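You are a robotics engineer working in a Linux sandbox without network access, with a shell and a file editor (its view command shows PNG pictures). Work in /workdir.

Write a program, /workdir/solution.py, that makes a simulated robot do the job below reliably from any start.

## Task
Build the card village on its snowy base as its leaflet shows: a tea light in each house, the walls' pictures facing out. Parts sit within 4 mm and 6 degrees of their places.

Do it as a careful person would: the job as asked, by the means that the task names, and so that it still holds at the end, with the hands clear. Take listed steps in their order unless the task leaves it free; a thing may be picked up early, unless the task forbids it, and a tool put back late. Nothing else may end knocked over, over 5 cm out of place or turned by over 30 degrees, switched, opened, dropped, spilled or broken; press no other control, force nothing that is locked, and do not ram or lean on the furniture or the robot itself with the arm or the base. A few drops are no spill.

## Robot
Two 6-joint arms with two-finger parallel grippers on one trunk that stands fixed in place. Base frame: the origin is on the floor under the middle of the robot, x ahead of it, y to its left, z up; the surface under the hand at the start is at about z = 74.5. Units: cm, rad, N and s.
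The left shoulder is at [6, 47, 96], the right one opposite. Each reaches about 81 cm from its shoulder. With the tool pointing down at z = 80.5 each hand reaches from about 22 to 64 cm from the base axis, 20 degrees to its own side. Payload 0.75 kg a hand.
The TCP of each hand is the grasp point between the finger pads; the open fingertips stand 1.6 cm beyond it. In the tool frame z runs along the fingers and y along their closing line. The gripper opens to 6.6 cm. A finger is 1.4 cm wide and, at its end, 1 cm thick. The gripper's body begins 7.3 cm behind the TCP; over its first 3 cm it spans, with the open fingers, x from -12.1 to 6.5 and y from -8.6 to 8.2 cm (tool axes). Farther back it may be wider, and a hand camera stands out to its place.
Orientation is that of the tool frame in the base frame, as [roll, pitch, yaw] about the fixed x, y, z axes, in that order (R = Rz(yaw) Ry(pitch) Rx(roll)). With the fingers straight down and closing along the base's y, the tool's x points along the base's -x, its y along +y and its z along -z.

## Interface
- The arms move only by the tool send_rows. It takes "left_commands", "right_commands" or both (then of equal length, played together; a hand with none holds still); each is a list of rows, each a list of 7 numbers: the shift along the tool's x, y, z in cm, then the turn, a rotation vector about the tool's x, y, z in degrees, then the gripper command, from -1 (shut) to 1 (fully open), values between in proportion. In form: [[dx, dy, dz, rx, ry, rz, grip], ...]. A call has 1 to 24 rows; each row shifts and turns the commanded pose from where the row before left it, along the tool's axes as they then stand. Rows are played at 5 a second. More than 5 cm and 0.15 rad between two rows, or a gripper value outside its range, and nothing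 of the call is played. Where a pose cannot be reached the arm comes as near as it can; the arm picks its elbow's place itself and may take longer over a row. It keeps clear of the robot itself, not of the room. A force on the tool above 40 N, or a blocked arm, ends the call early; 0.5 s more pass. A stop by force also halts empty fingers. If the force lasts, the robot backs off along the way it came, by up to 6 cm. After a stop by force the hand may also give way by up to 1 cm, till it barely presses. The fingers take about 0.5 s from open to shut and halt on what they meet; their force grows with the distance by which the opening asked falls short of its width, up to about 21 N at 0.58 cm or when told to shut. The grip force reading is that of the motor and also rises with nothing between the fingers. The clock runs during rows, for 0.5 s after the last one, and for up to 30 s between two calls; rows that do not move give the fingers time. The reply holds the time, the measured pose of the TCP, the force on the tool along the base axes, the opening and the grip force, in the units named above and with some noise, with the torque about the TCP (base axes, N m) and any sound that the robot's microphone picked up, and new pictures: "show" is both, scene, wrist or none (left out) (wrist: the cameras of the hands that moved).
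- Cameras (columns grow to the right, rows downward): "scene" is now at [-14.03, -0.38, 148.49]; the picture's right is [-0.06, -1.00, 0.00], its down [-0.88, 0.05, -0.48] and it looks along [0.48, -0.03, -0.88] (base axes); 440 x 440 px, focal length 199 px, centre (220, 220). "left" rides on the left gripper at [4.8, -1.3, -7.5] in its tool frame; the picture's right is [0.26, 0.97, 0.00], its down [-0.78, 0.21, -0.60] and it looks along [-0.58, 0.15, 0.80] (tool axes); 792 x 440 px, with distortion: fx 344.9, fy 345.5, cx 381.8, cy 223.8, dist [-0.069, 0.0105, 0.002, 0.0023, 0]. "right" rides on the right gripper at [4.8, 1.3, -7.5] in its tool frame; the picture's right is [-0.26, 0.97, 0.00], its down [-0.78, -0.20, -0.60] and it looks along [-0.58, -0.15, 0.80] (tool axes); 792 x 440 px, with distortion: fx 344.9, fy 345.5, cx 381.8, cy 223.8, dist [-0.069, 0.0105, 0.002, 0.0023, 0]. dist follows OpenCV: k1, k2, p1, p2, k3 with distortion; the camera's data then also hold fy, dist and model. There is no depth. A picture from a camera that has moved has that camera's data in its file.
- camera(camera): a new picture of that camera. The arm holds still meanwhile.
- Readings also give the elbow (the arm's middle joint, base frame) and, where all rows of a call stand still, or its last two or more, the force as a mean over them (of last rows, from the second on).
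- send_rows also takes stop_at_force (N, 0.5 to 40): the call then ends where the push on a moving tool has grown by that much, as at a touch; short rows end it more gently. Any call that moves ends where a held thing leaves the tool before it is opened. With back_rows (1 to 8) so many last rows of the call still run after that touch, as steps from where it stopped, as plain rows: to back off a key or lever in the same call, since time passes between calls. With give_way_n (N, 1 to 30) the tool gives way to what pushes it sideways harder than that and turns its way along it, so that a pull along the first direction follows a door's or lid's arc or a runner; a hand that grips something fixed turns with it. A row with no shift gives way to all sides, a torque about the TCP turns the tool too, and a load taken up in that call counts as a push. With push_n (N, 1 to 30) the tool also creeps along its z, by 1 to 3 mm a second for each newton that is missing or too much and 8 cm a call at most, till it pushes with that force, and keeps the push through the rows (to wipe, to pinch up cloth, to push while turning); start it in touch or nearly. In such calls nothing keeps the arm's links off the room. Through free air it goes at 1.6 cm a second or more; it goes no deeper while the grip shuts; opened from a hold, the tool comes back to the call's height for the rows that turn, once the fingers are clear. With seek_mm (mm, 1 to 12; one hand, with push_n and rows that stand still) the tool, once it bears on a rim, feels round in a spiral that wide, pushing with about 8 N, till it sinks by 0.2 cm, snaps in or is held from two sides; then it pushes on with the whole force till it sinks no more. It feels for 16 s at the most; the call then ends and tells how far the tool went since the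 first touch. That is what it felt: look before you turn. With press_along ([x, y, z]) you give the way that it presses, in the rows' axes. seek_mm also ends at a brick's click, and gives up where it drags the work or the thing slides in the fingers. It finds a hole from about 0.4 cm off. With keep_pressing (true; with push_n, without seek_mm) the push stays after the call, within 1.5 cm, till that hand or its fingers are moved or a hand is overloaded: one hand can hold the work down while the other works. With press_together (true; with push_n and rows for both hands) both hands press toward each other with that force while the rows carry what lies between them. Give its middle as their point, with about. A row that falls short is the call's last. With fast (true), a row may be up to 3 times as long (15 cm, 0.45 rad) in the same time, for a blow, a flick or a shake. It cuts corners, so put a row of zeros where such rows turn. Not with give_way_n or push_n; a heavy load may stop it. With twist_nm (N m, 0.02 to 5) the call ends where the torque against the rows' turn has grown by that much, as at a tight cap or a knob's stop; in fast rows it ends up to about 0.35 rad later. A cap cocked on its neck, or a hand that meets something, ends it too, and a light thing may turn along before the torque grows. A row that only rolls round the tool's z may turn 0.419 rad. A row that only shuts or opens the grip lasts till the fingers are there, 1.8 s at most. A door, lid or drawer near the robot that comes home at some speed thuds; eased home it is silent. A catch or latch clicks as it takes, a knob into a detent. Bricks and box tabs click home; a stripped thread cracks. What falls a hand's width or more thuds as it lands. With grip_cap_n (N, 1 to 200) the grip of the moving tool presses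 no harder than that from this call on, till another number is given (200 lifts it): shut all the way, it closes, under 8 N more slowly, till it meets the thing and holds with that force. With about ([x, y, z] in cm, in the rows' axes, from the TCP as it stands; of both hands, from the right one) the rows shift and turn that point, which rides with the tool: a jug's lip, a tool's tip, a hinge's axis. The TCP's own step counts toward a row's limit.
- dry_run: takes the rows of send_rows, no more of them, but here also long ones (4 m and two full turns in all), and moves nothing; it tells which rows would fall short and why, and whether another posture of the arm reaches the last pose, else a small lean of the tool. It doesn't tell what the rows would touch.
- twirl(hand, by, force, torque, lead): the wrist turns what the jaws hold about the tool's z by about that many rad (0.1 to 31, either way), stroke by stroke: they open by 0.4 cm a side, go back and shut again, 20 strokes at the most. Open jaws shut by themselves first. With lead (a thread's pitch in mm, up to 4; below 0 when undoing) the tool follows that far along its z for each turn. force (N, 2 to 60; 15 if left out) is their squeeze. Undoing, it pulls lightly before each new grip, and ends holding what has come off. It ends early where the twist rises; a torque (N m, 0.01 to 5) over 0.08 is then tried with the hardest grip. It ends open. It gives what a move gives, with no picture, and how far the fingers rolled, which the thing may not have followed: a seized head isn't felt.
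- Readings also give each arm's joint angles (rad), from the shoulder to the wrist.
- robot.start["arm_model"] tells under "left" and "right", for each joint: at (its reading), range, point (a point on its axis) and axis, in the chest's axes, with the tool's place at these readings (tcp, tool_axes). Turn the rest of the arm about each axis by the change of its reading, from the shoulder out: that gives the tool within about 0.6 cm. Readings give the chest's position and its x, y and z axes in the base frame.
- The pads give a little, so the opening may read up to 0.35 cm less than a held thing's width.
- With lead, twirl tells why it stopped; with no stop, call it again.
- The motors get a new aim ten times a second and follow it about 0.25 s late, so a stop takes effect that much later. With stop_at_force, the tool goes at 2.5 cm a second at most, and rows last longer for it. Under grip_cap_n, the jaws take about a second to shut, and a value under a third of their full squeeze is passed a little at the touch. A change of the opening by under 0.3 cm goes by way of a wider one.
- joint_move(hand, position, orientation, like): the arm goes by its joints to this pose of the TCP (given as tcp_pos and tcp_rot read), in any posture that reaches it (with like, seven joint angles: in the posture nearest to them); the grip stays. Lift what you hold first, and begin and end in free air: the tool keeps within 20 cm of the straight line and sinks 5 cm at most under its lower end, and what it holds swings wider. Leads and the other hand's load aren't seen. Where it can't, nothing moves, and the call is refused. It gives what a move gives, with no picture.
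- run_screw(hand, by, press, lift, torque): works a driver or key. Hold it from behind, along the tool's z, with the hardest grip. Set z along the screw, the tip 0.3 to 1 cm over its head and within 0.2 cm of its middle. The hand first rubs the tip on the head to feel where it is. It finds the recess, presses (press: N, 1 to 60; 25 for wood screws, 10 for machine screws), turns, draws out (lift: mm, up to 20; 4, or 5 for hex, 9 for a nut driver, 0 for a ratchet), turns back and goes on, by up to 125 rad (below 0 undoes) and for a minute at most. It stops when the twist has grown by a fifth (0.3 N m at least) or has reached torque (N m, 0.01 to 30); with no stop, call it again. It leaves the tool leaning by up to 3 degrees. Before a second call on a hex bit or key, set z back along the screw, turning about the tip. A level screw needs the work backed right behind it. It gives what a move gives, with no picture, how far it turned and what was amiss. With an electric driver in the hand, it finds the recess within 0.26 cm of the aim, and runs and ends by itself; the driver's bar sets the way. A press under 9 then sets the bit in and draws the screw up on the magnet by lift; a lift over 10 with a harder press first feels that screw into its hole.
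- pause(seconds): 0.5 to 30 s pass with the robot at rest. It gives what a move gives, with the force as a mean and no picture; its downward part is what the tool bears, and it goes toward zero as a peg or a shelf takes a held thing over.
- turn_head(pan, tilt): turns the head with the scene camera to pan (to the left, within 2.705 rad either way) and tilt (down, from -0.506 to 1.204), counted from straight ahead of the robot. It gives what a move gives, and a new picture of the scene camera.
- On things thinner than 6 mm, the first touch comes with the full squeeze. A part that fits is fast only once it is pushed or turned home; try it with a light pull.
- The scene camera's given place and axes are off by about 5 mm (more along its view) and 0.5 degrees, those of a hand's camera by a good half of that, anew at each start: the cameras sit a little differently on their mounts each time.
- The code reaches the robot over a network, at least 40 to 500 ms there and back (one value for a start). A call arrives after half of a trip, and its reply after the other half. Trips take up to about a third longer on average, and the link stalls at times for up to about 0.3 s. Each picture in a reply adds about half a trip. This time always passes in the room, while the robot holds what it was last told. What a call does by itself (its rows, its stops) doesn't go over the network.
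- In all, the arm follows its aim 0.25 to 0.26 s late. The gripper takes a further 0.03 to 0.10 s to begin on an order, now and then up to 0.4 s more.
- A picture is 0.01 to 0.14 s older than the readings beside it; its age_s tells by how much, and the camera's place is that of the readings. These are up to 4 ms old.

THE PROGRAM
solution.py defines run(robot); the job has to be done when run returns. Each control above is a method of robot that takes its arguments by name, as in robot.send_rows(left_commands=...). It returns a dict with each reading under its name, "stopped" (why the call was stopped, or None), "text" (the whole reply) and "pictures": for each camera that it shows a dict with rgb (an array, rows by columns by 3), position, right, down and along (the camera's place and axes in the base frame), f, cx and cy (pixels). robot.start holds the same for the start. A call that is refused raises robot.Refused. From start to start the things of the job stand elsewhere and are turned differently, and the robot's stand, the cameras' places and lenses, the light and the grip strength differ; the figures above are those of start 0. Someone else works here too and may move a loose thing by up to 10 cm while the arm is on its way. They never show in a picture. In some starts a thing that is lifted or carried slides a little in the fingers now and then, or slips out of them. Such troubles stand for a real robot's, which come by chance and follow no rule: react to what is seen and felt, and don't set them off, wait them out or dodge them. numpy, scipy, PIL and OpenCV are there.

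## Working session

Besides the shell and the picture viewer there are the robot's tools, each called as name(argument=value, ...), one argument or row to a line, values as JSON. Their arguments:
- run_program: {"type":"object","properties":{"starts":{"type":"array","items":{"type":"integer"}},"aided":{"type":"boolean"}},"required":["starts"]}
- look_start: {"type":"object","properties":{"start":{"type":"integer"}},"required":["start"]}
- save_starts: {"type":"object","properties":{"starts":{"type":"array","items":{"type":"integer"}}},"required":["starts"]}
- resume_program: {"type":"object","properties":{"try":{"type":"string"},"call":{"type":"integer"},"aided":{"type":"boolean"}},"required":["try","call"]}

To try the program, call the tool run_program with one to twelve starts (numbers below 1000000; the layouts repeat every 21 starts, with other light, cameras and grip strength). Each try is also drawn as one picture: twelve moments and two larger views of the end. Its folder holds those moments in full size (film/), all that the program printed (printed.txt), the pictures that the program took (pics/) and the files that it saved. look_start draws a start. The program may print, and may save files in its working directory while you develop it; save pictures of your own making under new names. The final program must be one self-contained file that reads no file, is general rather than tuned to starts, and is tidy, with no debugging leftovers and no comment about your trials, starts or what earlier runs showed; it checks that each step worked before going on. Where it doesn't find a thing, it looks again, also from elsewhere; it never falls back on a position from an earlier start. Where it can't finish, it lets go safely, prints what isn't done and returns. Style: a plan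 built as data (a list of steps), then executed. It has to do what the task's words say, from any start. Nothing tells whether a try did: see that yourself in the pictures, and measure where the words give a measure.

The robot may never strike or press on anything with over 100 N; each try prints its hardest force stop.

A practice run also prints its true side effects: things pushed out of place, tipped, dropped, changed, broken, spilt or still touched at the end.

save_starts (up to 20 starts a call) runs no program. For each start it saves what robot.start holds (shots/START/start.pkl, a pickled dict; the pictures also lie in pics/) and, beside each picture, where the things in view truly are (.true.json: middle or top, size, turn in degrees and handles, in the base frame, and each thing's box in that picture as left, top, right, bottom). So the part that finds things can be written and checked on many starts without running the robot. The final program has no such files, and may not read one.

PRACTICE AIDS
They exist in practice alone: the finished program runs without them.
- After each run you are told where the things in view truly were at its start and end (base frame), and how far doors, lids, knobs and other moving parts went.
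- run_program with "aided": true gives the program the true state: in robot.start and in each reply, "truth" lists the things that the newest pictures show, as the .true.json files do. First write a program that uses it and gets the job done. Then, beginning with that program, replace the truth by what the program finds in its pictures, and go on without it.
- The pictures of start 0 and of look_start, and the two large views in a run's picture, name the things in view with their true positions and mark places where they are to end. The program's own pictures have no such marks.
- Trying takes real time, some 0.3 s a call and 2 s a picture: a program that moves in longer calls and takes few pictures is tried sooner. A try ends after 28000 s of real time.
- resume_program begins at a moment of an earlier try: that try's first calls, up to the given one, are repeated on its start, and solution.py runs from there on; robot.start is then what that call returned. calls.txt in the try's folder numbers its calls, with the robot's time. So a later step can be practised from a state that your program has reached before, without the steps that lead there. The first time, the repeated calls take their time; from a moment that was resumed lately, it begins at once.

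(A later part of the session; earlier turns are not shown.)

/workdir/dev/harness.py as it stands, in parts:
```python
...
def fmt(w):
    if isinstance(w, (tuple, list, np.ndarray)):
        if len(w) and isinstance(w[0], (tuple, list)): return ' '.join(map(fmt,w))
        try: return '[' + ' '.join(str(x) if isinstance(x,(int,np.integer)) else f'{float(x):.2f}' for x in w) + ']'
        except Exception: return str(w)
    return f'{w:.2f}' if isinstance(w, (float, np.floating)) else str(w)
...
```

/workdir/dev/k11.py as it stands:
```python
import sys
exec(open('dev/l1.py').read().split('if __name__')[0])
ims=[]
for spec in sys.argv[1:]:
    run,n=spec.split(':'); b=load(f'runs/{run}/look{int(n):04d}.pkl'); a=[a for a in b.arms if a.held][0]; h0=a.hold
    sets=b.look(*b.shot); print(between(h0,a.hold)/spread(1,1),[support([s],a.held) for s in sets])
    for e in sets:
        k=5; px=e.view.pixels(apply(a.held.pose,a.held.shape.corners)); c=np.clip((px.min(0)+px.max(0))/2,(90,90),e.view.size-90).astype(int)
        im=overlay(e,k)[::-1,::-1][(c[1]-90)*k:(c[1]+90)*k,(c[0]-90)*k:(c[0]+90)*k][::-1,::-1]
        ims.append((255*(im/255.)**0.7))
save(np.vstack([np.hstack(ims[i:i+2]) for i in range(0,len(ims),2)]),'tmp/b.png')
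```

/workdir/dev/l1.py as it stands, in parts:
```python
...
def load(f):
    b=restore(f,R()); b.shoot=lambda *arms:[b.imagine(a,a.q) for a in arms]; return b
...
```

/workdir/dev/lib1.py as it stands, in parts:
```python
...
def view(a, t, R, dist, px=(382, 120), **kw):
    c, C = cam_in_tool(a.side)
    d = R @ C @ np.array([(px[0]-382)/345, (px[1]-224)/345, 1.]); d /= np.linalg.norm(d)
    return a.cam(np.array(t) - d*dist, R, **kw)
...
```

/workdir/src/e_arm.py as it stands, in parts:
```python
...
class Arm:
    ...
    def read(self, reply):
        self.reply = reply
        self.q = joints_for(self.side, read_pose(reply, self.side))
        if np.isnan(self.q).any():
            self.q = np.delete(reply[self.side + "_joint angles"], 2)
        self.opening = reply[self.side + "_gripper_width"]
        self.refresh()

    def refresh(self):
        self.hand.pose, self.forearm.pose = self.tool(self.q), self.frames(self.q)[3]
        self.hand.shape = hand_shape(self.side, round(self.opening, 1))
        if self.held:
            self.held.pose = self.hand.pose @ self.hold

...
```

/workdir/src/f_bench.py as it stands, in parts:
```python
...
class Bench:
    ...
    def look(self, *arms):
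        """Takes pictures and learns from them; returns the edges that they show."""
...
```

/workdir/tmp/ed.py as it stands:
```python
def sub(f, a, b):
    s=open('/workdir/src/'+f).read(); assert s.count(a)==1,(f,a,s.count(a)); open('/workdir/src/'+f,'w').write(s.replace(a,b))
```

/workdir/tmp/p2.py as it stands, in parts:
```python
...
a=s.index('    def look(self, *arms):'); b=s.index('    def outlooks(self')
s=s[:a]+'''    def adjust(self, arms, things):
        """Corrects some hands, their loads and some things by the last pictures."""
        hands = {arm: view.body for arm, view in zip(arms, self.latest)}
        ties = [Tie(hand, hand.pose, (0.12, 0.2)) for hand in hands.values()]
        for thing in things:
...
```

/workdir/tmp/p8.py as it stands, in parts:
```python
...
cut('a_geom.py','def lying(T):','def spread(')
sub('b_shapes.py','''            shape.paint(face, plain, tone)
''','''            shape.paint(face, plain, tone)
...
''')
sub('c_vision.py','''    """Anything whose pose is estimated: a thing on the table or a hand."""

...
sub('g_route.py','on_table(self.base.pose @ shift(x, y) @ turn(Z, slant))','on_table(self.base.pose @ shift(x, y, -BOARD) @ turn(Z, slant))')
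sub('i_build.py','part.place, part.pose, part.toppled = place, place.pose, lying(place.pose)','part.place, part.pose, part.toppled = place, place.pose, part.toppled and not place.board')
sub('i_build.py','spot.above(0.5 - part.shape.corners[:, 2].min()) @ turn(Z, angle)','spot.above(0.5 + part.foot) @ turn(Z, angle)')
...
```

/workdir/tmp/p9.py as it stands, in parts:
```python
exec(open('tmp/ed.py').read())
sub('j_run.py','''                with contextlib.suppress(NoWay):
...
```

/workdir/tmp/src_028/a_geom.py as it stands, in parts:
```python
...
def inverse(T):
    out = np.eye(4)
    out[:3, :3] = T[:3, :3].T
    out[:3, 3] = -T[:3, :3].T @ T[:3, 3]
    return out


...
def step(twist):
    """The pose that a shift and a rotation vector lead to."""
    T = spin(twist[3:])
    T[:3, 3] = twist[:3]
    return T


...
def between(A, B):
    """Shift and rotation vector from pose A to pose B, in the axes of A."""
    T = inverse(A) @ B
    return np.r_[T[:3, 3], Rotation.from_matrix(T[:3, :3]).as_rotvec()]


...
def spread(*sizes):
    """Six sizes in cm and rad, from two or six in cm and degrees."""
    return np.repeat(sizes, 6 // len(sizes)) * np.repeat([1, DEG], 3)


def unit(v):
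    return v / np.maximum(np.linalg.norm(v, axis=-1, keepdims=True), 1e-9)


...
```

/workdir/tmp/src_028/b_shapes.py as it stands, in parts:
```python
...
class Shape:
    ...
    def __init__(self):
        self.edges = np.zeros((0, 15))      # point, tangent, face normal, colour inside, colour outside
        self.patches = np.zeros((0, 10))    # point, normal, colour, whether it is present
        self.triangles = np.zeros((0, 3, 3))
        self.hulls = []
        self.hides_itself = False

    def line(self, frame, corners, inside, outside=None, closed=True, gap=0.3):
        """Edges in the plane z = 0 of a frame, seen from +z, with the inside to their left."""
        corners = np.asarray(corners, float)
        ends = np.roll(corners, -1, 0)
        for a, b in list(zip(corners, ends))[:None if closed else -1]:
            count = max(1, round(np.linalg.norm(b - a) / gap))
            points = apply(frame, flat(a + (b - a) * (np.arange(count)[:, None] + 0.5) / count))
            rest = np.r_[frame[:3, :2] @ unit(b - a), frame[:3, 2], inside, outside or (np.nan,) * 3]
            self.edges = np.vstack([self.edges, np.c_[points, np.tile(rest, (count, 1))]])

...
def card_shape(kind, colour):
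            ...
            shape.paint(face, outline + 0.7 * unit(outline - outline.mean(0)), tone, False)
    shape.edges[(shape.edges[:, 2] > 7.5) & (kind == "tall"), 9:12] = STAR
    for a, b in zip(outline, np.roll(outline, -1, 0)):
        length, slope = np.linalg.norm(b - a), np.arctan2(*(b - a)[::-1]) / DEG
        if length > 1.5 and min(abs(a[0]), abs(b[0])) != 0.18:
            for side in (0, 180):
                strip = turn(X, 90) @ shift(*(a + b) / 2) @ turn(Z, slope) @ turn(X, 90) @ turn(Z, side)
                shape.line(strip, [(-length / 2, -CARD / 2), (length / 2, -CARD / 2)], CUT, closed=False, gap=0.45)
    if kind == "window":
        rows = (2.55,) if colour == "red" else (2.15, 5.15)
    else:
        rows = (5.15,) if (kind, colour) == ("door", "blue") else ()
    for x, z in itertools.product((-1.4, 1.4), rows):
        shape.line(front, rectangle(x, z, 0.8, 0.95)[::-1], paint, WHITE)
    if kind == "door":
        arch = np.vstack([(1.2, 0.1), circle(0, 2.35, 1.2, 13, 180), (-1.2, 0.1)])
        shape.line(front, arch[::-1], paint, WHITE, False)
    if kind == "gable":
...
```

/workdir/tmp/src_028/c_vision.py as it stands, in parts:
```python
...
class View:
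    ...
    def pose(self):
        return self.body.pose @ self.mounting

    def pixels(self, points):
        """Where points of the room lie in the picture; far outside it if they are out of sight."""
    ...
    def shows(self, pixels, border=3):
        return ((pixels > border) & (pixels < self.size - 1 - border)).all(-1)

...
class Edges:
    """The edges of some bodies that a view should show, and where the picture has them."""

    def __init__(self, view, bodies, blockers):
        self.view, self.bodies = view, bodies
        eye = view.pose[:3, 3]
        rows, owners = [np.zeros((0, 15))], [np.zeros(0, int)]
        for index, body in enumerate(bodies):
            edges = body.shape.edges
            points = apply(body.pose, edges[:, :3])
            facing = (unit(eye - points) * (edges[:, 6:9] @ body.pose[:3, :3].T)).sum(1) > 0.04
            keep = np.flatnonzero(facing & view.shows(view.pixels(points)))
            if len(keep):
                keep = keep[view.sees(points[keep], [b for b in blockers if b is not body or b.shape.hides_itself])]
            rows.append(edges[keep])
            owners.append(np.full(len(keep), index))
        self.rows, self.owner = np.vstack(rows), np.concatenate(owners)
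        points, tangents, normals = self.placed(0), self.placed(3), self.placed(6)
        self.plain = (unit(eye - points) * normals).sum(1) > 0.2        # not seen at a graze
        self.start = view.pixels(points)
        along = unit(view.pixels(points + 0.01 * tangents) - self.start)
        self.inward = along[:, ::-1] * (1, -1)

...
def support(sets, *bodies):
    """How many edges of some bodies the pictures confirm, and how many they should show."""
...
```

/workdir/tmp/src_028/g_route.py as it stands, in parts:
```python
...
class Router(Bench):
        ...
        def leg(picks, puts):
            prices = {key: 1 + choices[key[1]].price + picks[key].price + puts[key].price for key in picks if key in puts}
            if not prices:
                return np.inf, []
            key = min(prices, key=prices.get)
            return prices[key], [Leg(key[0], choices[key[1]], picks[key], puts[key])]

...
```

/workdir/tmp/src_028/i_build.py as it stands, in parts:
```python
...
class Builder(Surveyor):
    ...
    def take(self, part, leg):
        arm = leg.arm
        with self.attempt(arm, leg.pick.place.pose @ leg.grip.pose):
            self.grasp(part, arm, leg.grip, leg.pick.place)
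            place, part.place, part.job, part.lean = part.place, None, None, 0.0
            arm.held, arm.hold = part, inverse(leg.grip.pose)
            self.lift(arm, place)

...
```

View /workdir/tmp/b.png

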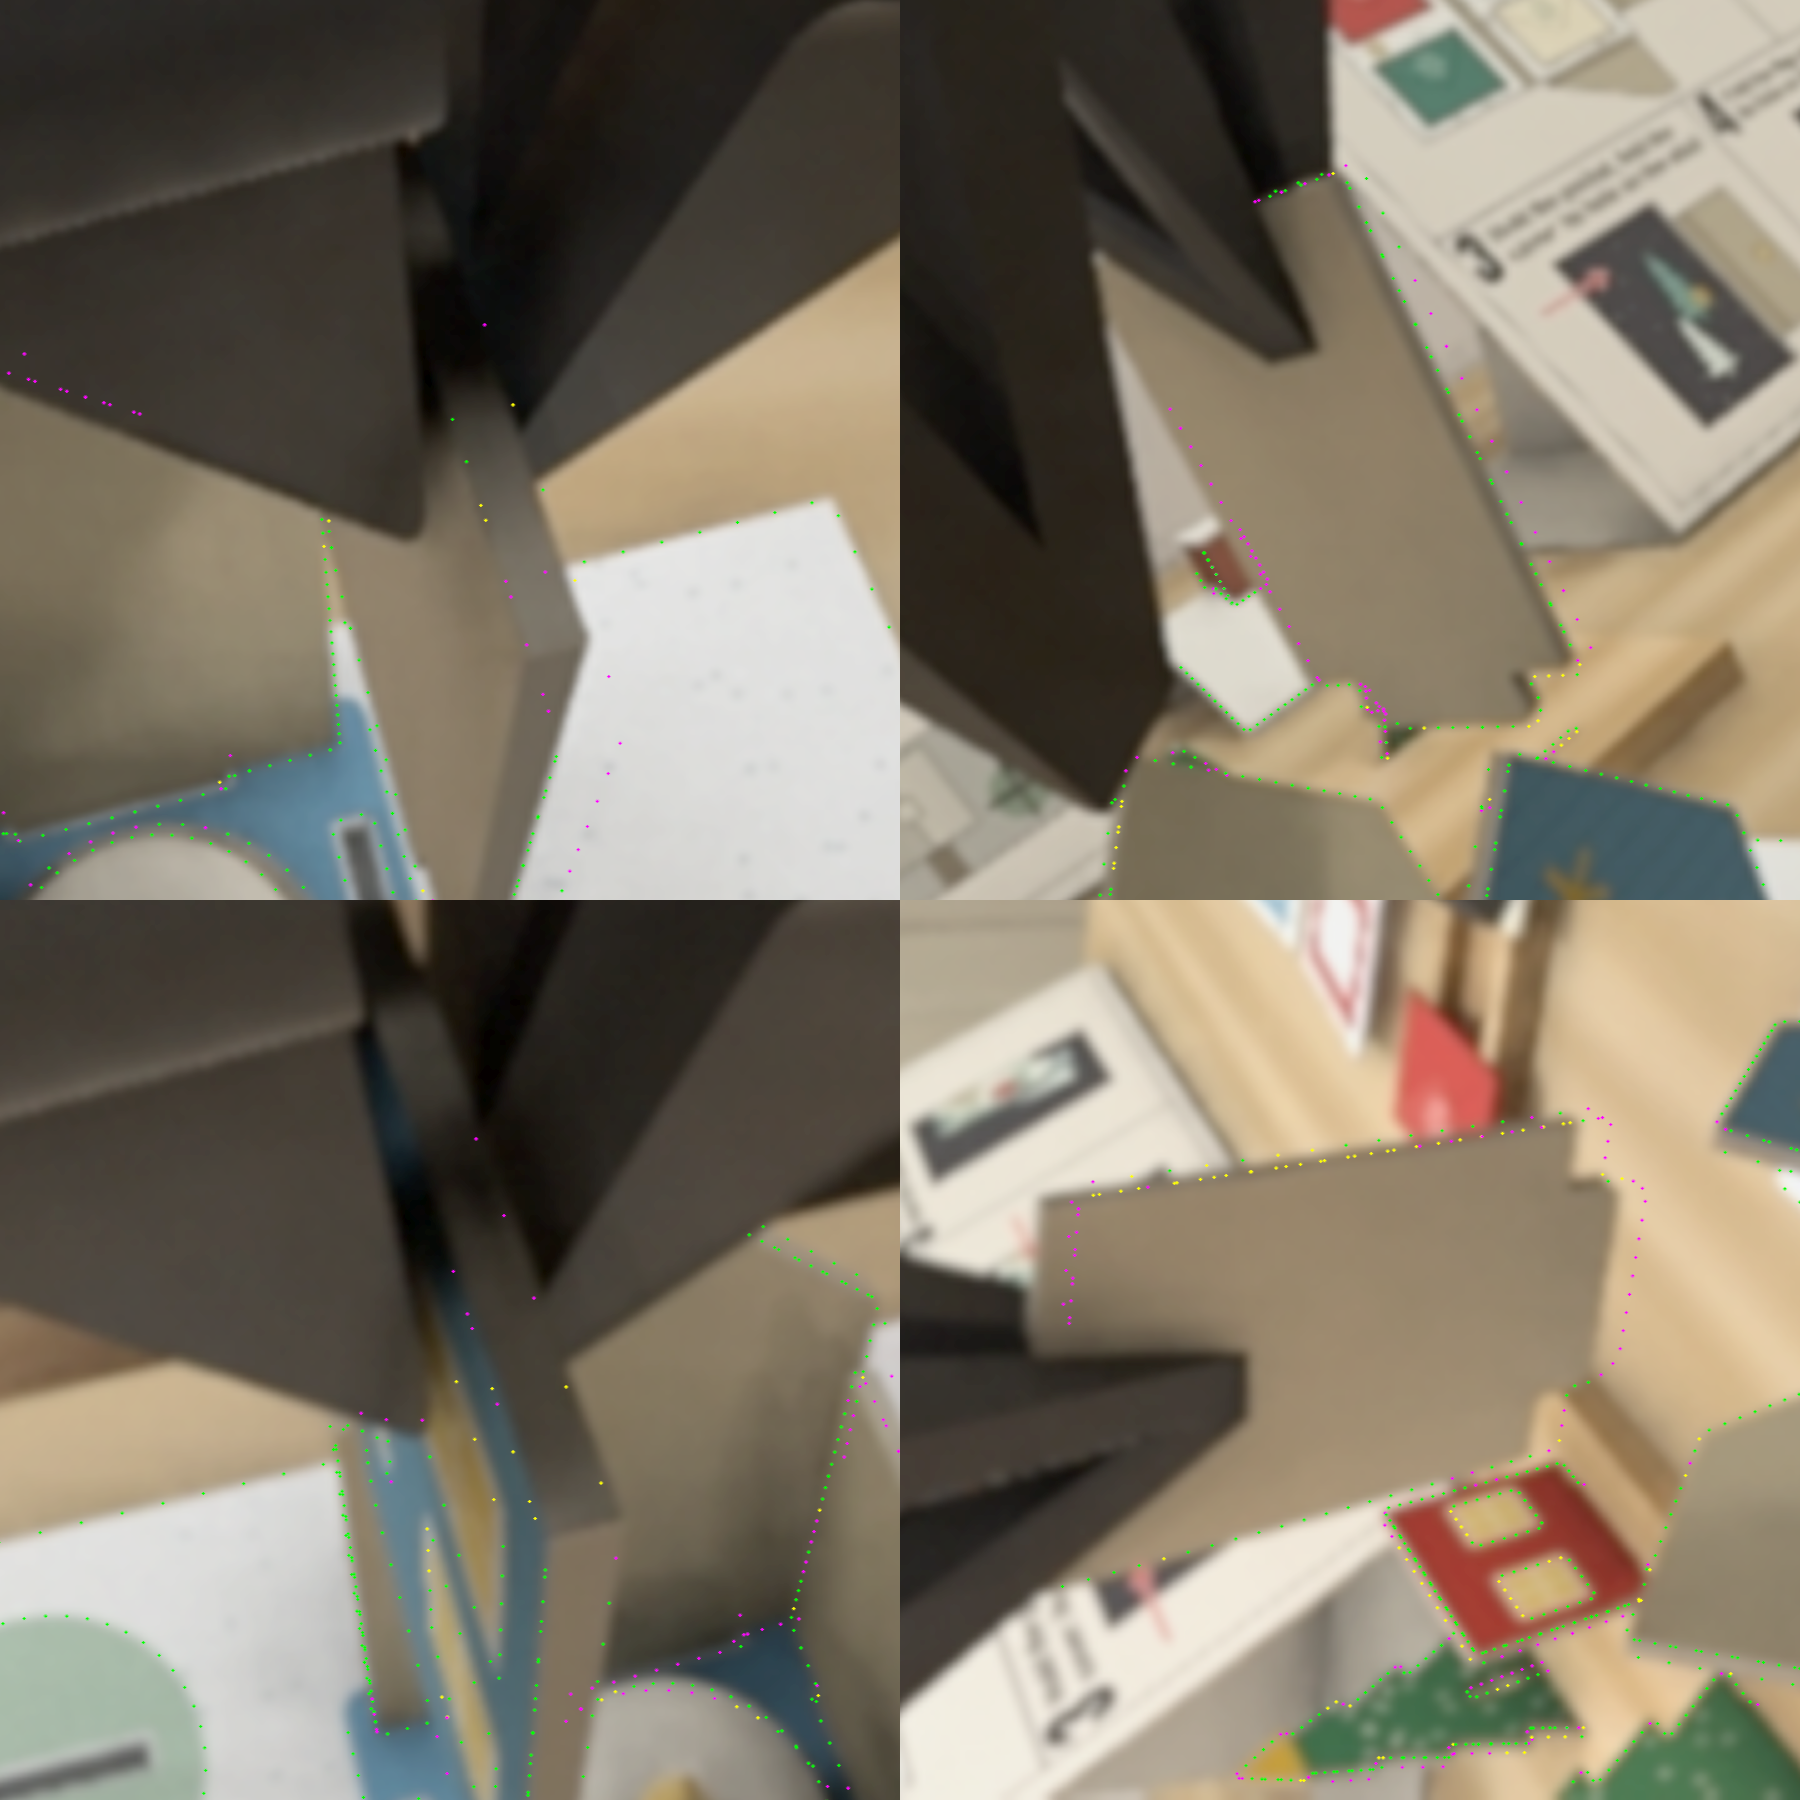

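```bash
cd /workdir && python - <<'EOF'
exec(open('tmp/ed.py').read())
sub('b_shapes.py','''        self.edges = np.zeros((0, 15))      # point, tangent, face normal, colour inside, colour outside
''','''        self.edges = np.zeros((0, 16))      # point, tangent, face normal, colours inside and outside, whether it is faint
''')
sub('b_shapes.py','''inside, outside or (np.nan,) * 3]''','''inside, outside or (np.nan,) * 3, False]''')
sub('b_shapes.py','''    if kind == "window":
        rows = (2.55,)''','''    shape.edges[:, 15] = bool(colour) & (shape.edges[:, 1] > 0)     # a wall's back looks like its cut edges
    if kind == "window":
        rows = (2.55,)''')
sub('c_vision.py','''    """The edges of some bodies that a view should show, and where the picture has them."""''','''    """The edges of some bodies that a view should show, and where the picture has them. Faint ones count only as outlines."""''')
sub('c_vision.py','np.zeros((0, 15))','np.zeros((0, 16))')
sub('c_vision.py','''            facing = (unit(eye - points) * (edges[:, 6:9] @ body.pose[:3, :3].T)).sum(1) > 0.04
            keep = np.flatnonzero(facing & view.shows(view.pixels(points)))
''','''            rays, normals = unit(eye - points) @ body.pose[:3, :3], edges[:, 6:9]
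            facing, inner = ((rays * n).sum(1) > 0.04 for n in (normals, np.cross(edges[:, 3:6], normals) * edges[:, 15:]))
            keep = np.flatnonzero(facing & ~inner & view.shows(view.pixels(points)))
''')
sub('i_build.py','''            arm.held, arm.hold = part, inverse(leg.grip.pose)
''','''            miss = between(place.pose @ leg.grip.pose, arm.hand.pose) * (1, 0, 1, 0, 1, 0)
            arm.held, arm.hold = part, inverse(leg.grip.pose @ step(miss))
''')
EOF
cat > dev/k10.py <<'EOF'
# hold estimate at the first look of each card, starting from the measured grasp
import sys,glob,re
exec(open('dev/l1.py').read().split('if __name__')[0])
E=[]
for run in sys.argv[1:]:
    shut=None
    for l in open(f'runs/{run}/notes.txt'):
        w=l.split()
        if len(w)<2: continue
        if w[1]=='shut': shut=np.array(re.findall(r'\[(.*?)\]',l)[0].split(),float)
        if w[1]=='load' and shut is not None and float(w[-1])<0.5:
            out=[]
            for k in (0,1):
                b=load(f'runs/{run}/look{int(w[0]):04d}.pkl'); a=[a for a in b.arms if a.held][0]; h0=a.hold
                true=inverse(step(shut*spread(1,1)*(1,0,1,0,1,0)))@h0
                if k: a.hold=true; a.refresh()
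                sets=b.look(*b.shot); e=between(true,a.hold)/spread(1,1)
                out+= [fmt(e[::2]),fmt([support([s],a.held) for s in sets])]
            E.append(e)
            print(run[-3:],w[0],a.held.name.ljust(11),*out,'was',*re.findall(r'\[.*?\]',l),flush=True); shut=None
print(np.sqrt(np.mean(np.square(E),0)), np.abs(E).max(0))
EOF
export OMP_NUM_THREADS=1 OPENBLAS_NUM_THREADS=1; (python dev/k10.py 028_start154 028_start149 > tmp/o1.txt & python dev/k10.py 026_start142 028_start151 > tmp/o2.txt; wait); cat tmp/o1.txt tmp/o2.txt; python dev/k11.py 028_start154:546 028_start154:549
```

```text
154 169 blue door   [-0.13 0.07 0.29] [29 30] [192 205] [-0.13 0.07 0.25] [29 30] [195 206] was [29 30] [192 206]
154 204 red door    [0.06 0.03 -0.42] [11 11] [127 142] [0.06 0.04 -0.44] [11 11] [128 142] was [19 19] [125 142]
154 243 blue gable  [-0.01 0.03 0.04] [9 9] [127 149] [-0.01 0.01 0.03] [9 9] [127 150] was [14 16] [135 149]
154 273 blue gable  [0.00 -0.03 0.20] [8 8] [108 136] [0.00 -0.02 0.19] [8 8] [109 136] was [14 14] [107 136]
154 308 red gable   [0.06 0.09 0.11] [11 11] [119 127] [0.06 0.08 0.12] [11 11] [118 127] was [18 18] [118 127]
154 338 red gable   [0.11 0.05 0.20] [16 16] [104 118] [0.11 0.05 0.20] [16 16] [104 118] was [16 16] [105 118]
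154 371 red window  [0.04 0.02 -0.24] [18 23] [32 35] [0.05 0.02 -0.28] [18 23] [32 35] was [19 23] [54 64]
154 410 red window  [-0.01 -0.08 0.05] [9 10] [23 34] [-0.01 -0.06 0.03] [9 10] [24 34] was [18 19] [23 34]
154 448 blue window [0.13 0.01 -0.51] [35 40] [23 37] [0.13 0.01 -0.47] [35 40] [23 37] was [35 40] [48 70]
154 520 blue window [-0.12 0.01 -0.08] [21 22] [189 200] [-0.11 0.01 -0.06] [21 22] [190 200] was [21 22] [184 200]
154 546 blue window [0.32 -0.06 -0.03] [11 15] [45 51] [0.32 -0.05 0.02] [11 15] [45 51] was [8 15] [81 101]
149 183 red door    [0.05 0.03 -0.44] [6 8] [94 137] [0.06 0.04 -0.30] [5 8] [96 136] was [9 12] [91 136]
149 223 blue gable  [-0.03 0.01 -0.08] [7 8] [123 145] [-0.04 0.03 0.04] [7 8] [128 144] was [13 14] [128 143]
149 255 blue door   [0.15 -0.05 -0.56] [16 16] [155 207] [0.15 -0.05 -0.58] [16 16] [154 207] was [27 29] [153 207]
149 297 red gable   [-0.08 -0.07 -0.07] [17 22] [86 119] [-0.09 -0.06 0.15] [17 22] [85 119] was [18 22] [91 119]
149 332 blue window [0.08 0.04 0.05] [2 4] [163 197] [0.08 0.04 0.08] [2 4] [164 196] was [0 5] [163 198]
149 372 blue window [-0.12 -0.37 -0.06] [31 40] [39 64] [-0.08 -0.02 -0.00] [31 39] [56 64] was [32 40] [46 117]
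149 415 red window  [0.03 -0.15 -0.08] [8 11] [23 40] [0.04 -0.15 -0.19] [8 11] [25 40] was [15 20] [48 66]
149 449 red window  [0.06 0.04 0.12] [26 32] [100 108] [0.06 0.05 0.12] [26 32] [100 108] was [27 33] [97 106]
149 496 red window  [0.04 -0.01 -0.16] [5 10] [123 130] [0.04 -0.01 -0.20] [5 10] [123 130] was [11 17] [121 130]
149 719 short       [0.00 0.03 -0.52] [23 28] [54 88] [0.00 0.04 -0.55] [23 28] [53 88] was [23 28] [53 88]
149 776 short       [0.03 0.08 0.05] [21 26] [73 89] [0.04 0.09 0.01] [20 26] [74 90] was [20 26] [74 90]
149 807 tall        [-0.15 -0.06 0.19] [22 39] [75 141] [-0.15 -0.09 0.39] [22 38] [69 140] was [23 40] [74 141]
149 847 tall        [0.10 -0.11 -0.32] [15 20] [107 133] [0.10 -0.12 -0.33] [16 20] [105 133] was [15 20] [106 133]
[0.1  0.02 0.06 0.04 0.27 0.03] [0.32 0.03 0.15 0.08 0.58 0.11]
142 189 blue door   [-0.05 0.14 0.15] [25 28] [184 207] [-0.04 0.13 0.14] [25 28] [184 207] was [24 27] [180 207]
142 227 red door    [0.09 0.01 -0.13] [12 13] [125 140] [0.09 0.01 -0.13] [12 13] [125 140] was [19 21] [125 140]
142 260 blue gable  [-0.20 -0.12 0.38] [23 27] [112 126] [-0.20 -0.11 0.37] [23 27] [114 127] was [23 26] [119 129]
142 290 blue gable  [-0.01 -0.10 0.13] [16 17] [127 146] [-0.01 -0.09 0.10] [17 18] [127 146] was [17 18] [121 146]
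142 327 red gable   [-0.05 -0.02 0.20] [14 14] [113 126] [-0.05 -0.02 0.19] [14 14] [113 126] was [23 23] [113 126]
142 360 red gable   [0.05 -0.06 -0.21] [17 17] [101 121] [0.05 -0.05 -0.24] [17 17] [101 121] was [17 17] [101 120]
142 423 red window  [0.09 -0.08 0.09] [22 27] [44 46] [0.09 -0.07 0.04] [21 27] [44 46] was [20 27] [59 75]
142 462 red window  [0.09 -0.04 0.05] [9 12] [32 46] [0.09 -0.01 -0.11] [9 12] [32 46] was [31 36] [36 78]
142 511 blue window [0.25 -0.06 -0.07] [33 41] [54 62] [0.25 -0.05 -0.11] [34 41] [54 62] was [33 41] [70 111]
142 560 blue window [-0.15 -0.01 -0.29] [26 31] [172 186] [-0.17 -0.06 -0.26] [27 31] [174 188] was [26 30] [171 186]
142 593 blue window [0.05 0.05 0.17] [9 12] [64 100] [0.05 0.07 0.17] [8 12] [63 100] was [21 23] [61 96]
142 860 short       [0.05 0.14 -0.17] [23 30] [57 87] [0.06 0.13 -0.09] [23 30] [59 87] was [22 30] [58 87]
142 890 short       [0.02 0.00 -0.18] [23 27] [54 88] [0.02 0.00 -0.14] [23 27] [55 88] was [23 27] [55 88]
142 932 tall        [-0.10 -0.13 0.22] [31 39] [106 133] [-0.10 -0.10 0.11] [31 39] [108 133] was [32 39] [107 133]
142 963 tall        [-0.08 -0.10 -0.17] [26 37] [93 134] [-0.08 -0.09 -0.19] [25 37] [94 134] was [27 37] [104 134]
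151 207 blue door   [-0.02 0.06 -0.13] [20 21] [192 203] [-0.03 0.07 -0.13] [20 20] [193 204] was [21 21] [192 203]
151 245 blue gable  [-0.01 -0.02 0.08] [10 11] [132 146] [-0.01 -0.02 0.07] [10 11] [132 146] was [16 18] [131 146]
151 284 red gable   [-0.13 -0.24 1.99] [16 16] [118 135] [-0.13 -0.24 1.96] [16 16] [118 135] was [27 29] [121 135]
151 321 red door    [-0.00 0.04 0.27] [23 25] [124 139] [-0.00 0.03 0.32] [23 25] [124 139] was [24 25] [129 140]
151 349 red door    [-0.07 -0.04 0.05] [8 8] [132 138] [-0.07 -0.03 0.07] [8 8] [132 138] was [13 14] [130 138]
151 383 red window  [-0.08 0.02 0.08] [11 12] [50 55] [-0.08 0.02 0.15] [11 12] [51 55] was [14 22] [67 95]
151 418 red window  [-0.22 -0.21 3.98] [1 3] [39 45] [-0.22 -0.19 4.08] [1 3] [41 45] was [1 2] [62 77]
151 470 blue window [0.03 -0.03 -0.29] [38 42] [53 65] [0.03 -0.04 -0.26] [38 42] [52 65] was [36 42] [80 111]
151 508 blue window [-0.01 -0.02 -0.18] [23 25] [194 200] [-0.01 -0.02 -0.18] [23 25] [193 200] was [23 25] [194 200]
151 536 blue window [0.15 -0.30 -1.88] [10 18] [31 32] [0.17 -0.29 -1.11] [11 18] [31 32] was [36 40] [31 32]
151 746 short       [0.04 0.02 0.00] [25 29] [53 85] [0.04 0.03 0.02] [25 29] [51 85] was [25 29] [52 85]
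151 774 short       [-0.10 0.06 -0.31] [23 30] [69 91] [-0.11 0.06 -0.23] [22 30] [70 91] was [22 30] [69 91]
151 824 tall        [0.01 -0.11 0.11] [32 41] [90 120] [0.01 -0.10 -0.02] [32 41] [91 120] was [30 41] [96 120]
151 859 tall        [-0.08 0.01 0.28] [28 41] [101 135] [-0.08 0.01 0.27] [27 41] [103 135] was [29 41] [102 135]
[0.1  0.02 0.1  0.03 0.88 0.02] [0.25 0.06 0.29 0.07 4.08 0.07]
[ 0.43 -0.    0.01 -0.03 -0.2  -0.01] [(np.int64(11), np.int64(15)), (np.int64(45), np.int64(51))]
[ 0.33 -0.01  0.01  0.57  0.16 -1.71] [(np.int64(8), np.int64(13)), (np.int64(26), np.int64(29))]
```

View /workdir/tmp/b.png

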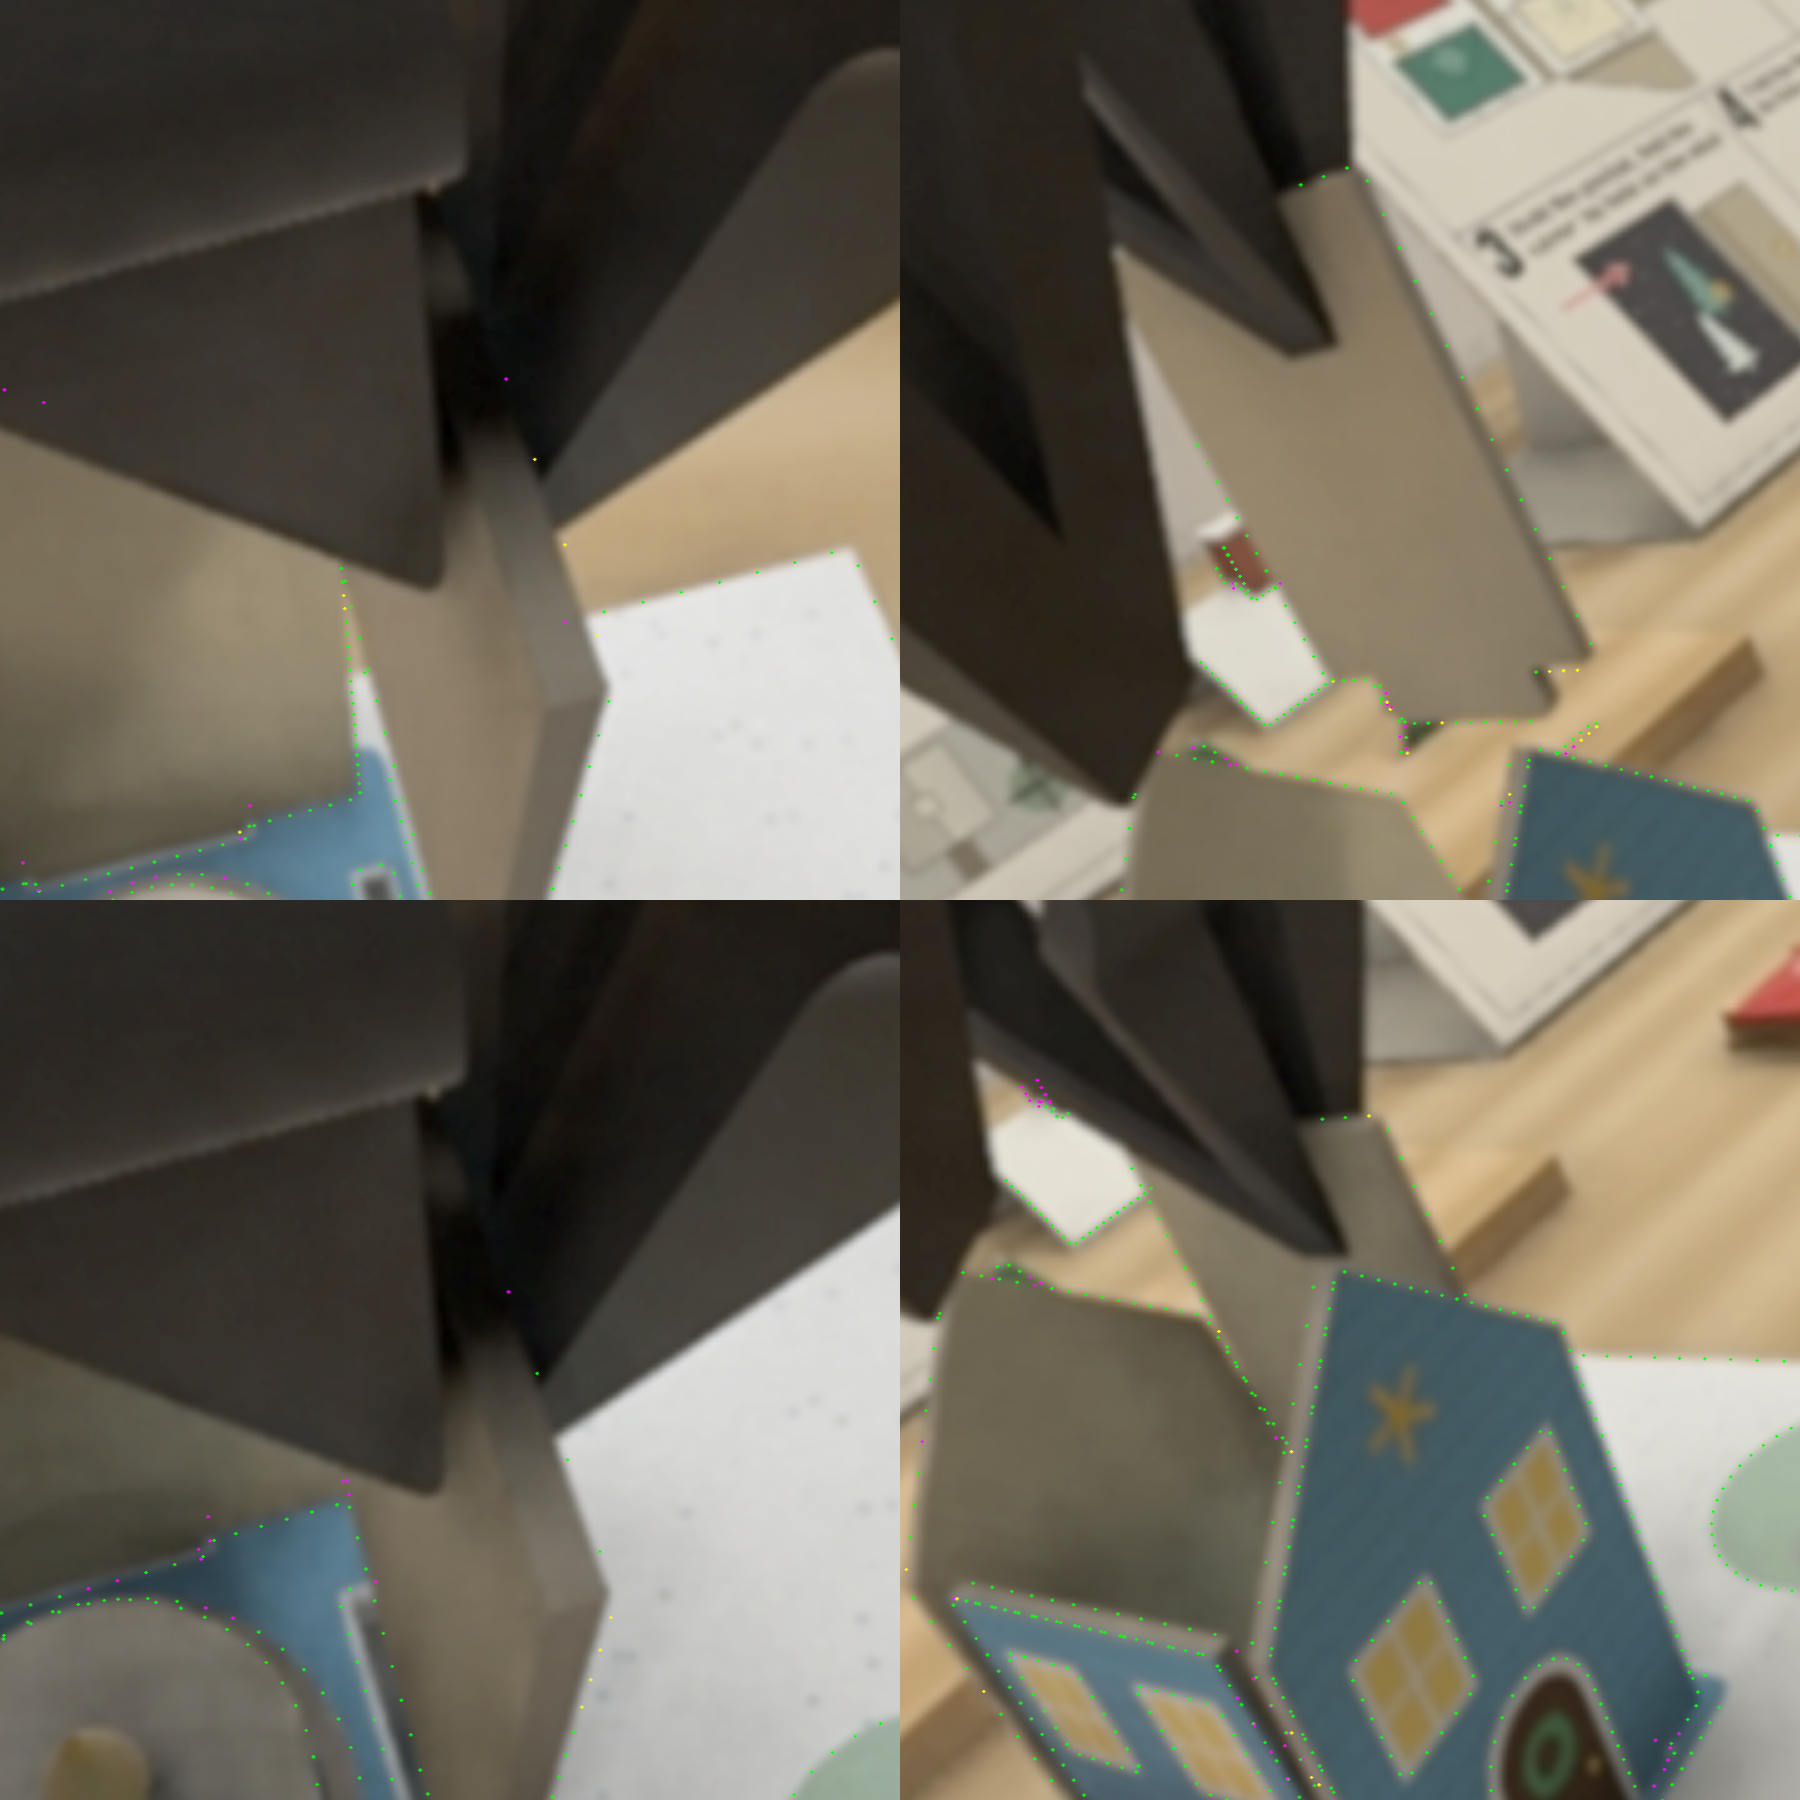

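```bash
cd /workdir && python dev/k11.py 028_start151:536 028_start151:418; awk '$1>=526 && $1<=550' runs/028_start151/notes.txt | grep -v leans | cut -c1-160
```

```text
[ 0.23  0.    0.    0.01 -2.08  0.01] [(np.int64(10), np.int64(18)), (np.int64(31), np.int64(32))]
[-0.14 -0.01 -0.16 -0.01  3.97  0.01] [(np.int64(1), np.int64(3)), (np.int64(39), np.int64(45))]
526 shut 0.21 [0.08 0.03 0.30 -0.00 0.20 -0.15]
527 lifted [0.02 -0.14 -0.12 0.11 0.12 0.11] 0.56
536 load [36 40] [31 32] 0.21
536 hover [0.22 -0.10 -0.50 -0.29 0.33 0.39] hold [0.20 0.01 -0.01 -0.16 -0.18 0.23]
537 way [0.05 0.05 0.00 0.19 -0.13 0.11] 0.07
538 way [0.01 0.14 -0.10 0.19 -0.17 0.16] 0.10
539 load [21 40] [18 27] 0.21
540 way [-0.04 0.09 -0.20 -0.05 -0.10 0.21] 0.07
540 settled 0.68 [-0.04 0.09 1.05 -0.05 -0.10 0.21]
541 plunged [-0.08 -0.08 0.55 -0.14 0.25 0.03] 0.40
542 sunk [0.03 -0.04 -0.02 -0.18 0.43 -0.08] 0.26
543 load [8 20] [17 30] 0.21
543 in [-0.00 -0.04 -0.02 -0.04 0.47 -0.10]
543 down [-0.00 -0.04 -0.02 -0.04 0.47 -0.10] 0.26
547 pinched blue window 0 0.95 [-0.02 0.07 0.01 0.12 0.42 0.27] 0.58
550 placed [63 84] [0.00 -0.02 -0.01 -0.09 -0.01 -0.07]
550 DONE blue window
550 PLUMB red door right 5.48 0 [-0.00 0.00 -7.20 0.00 0.00 0.00]
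```

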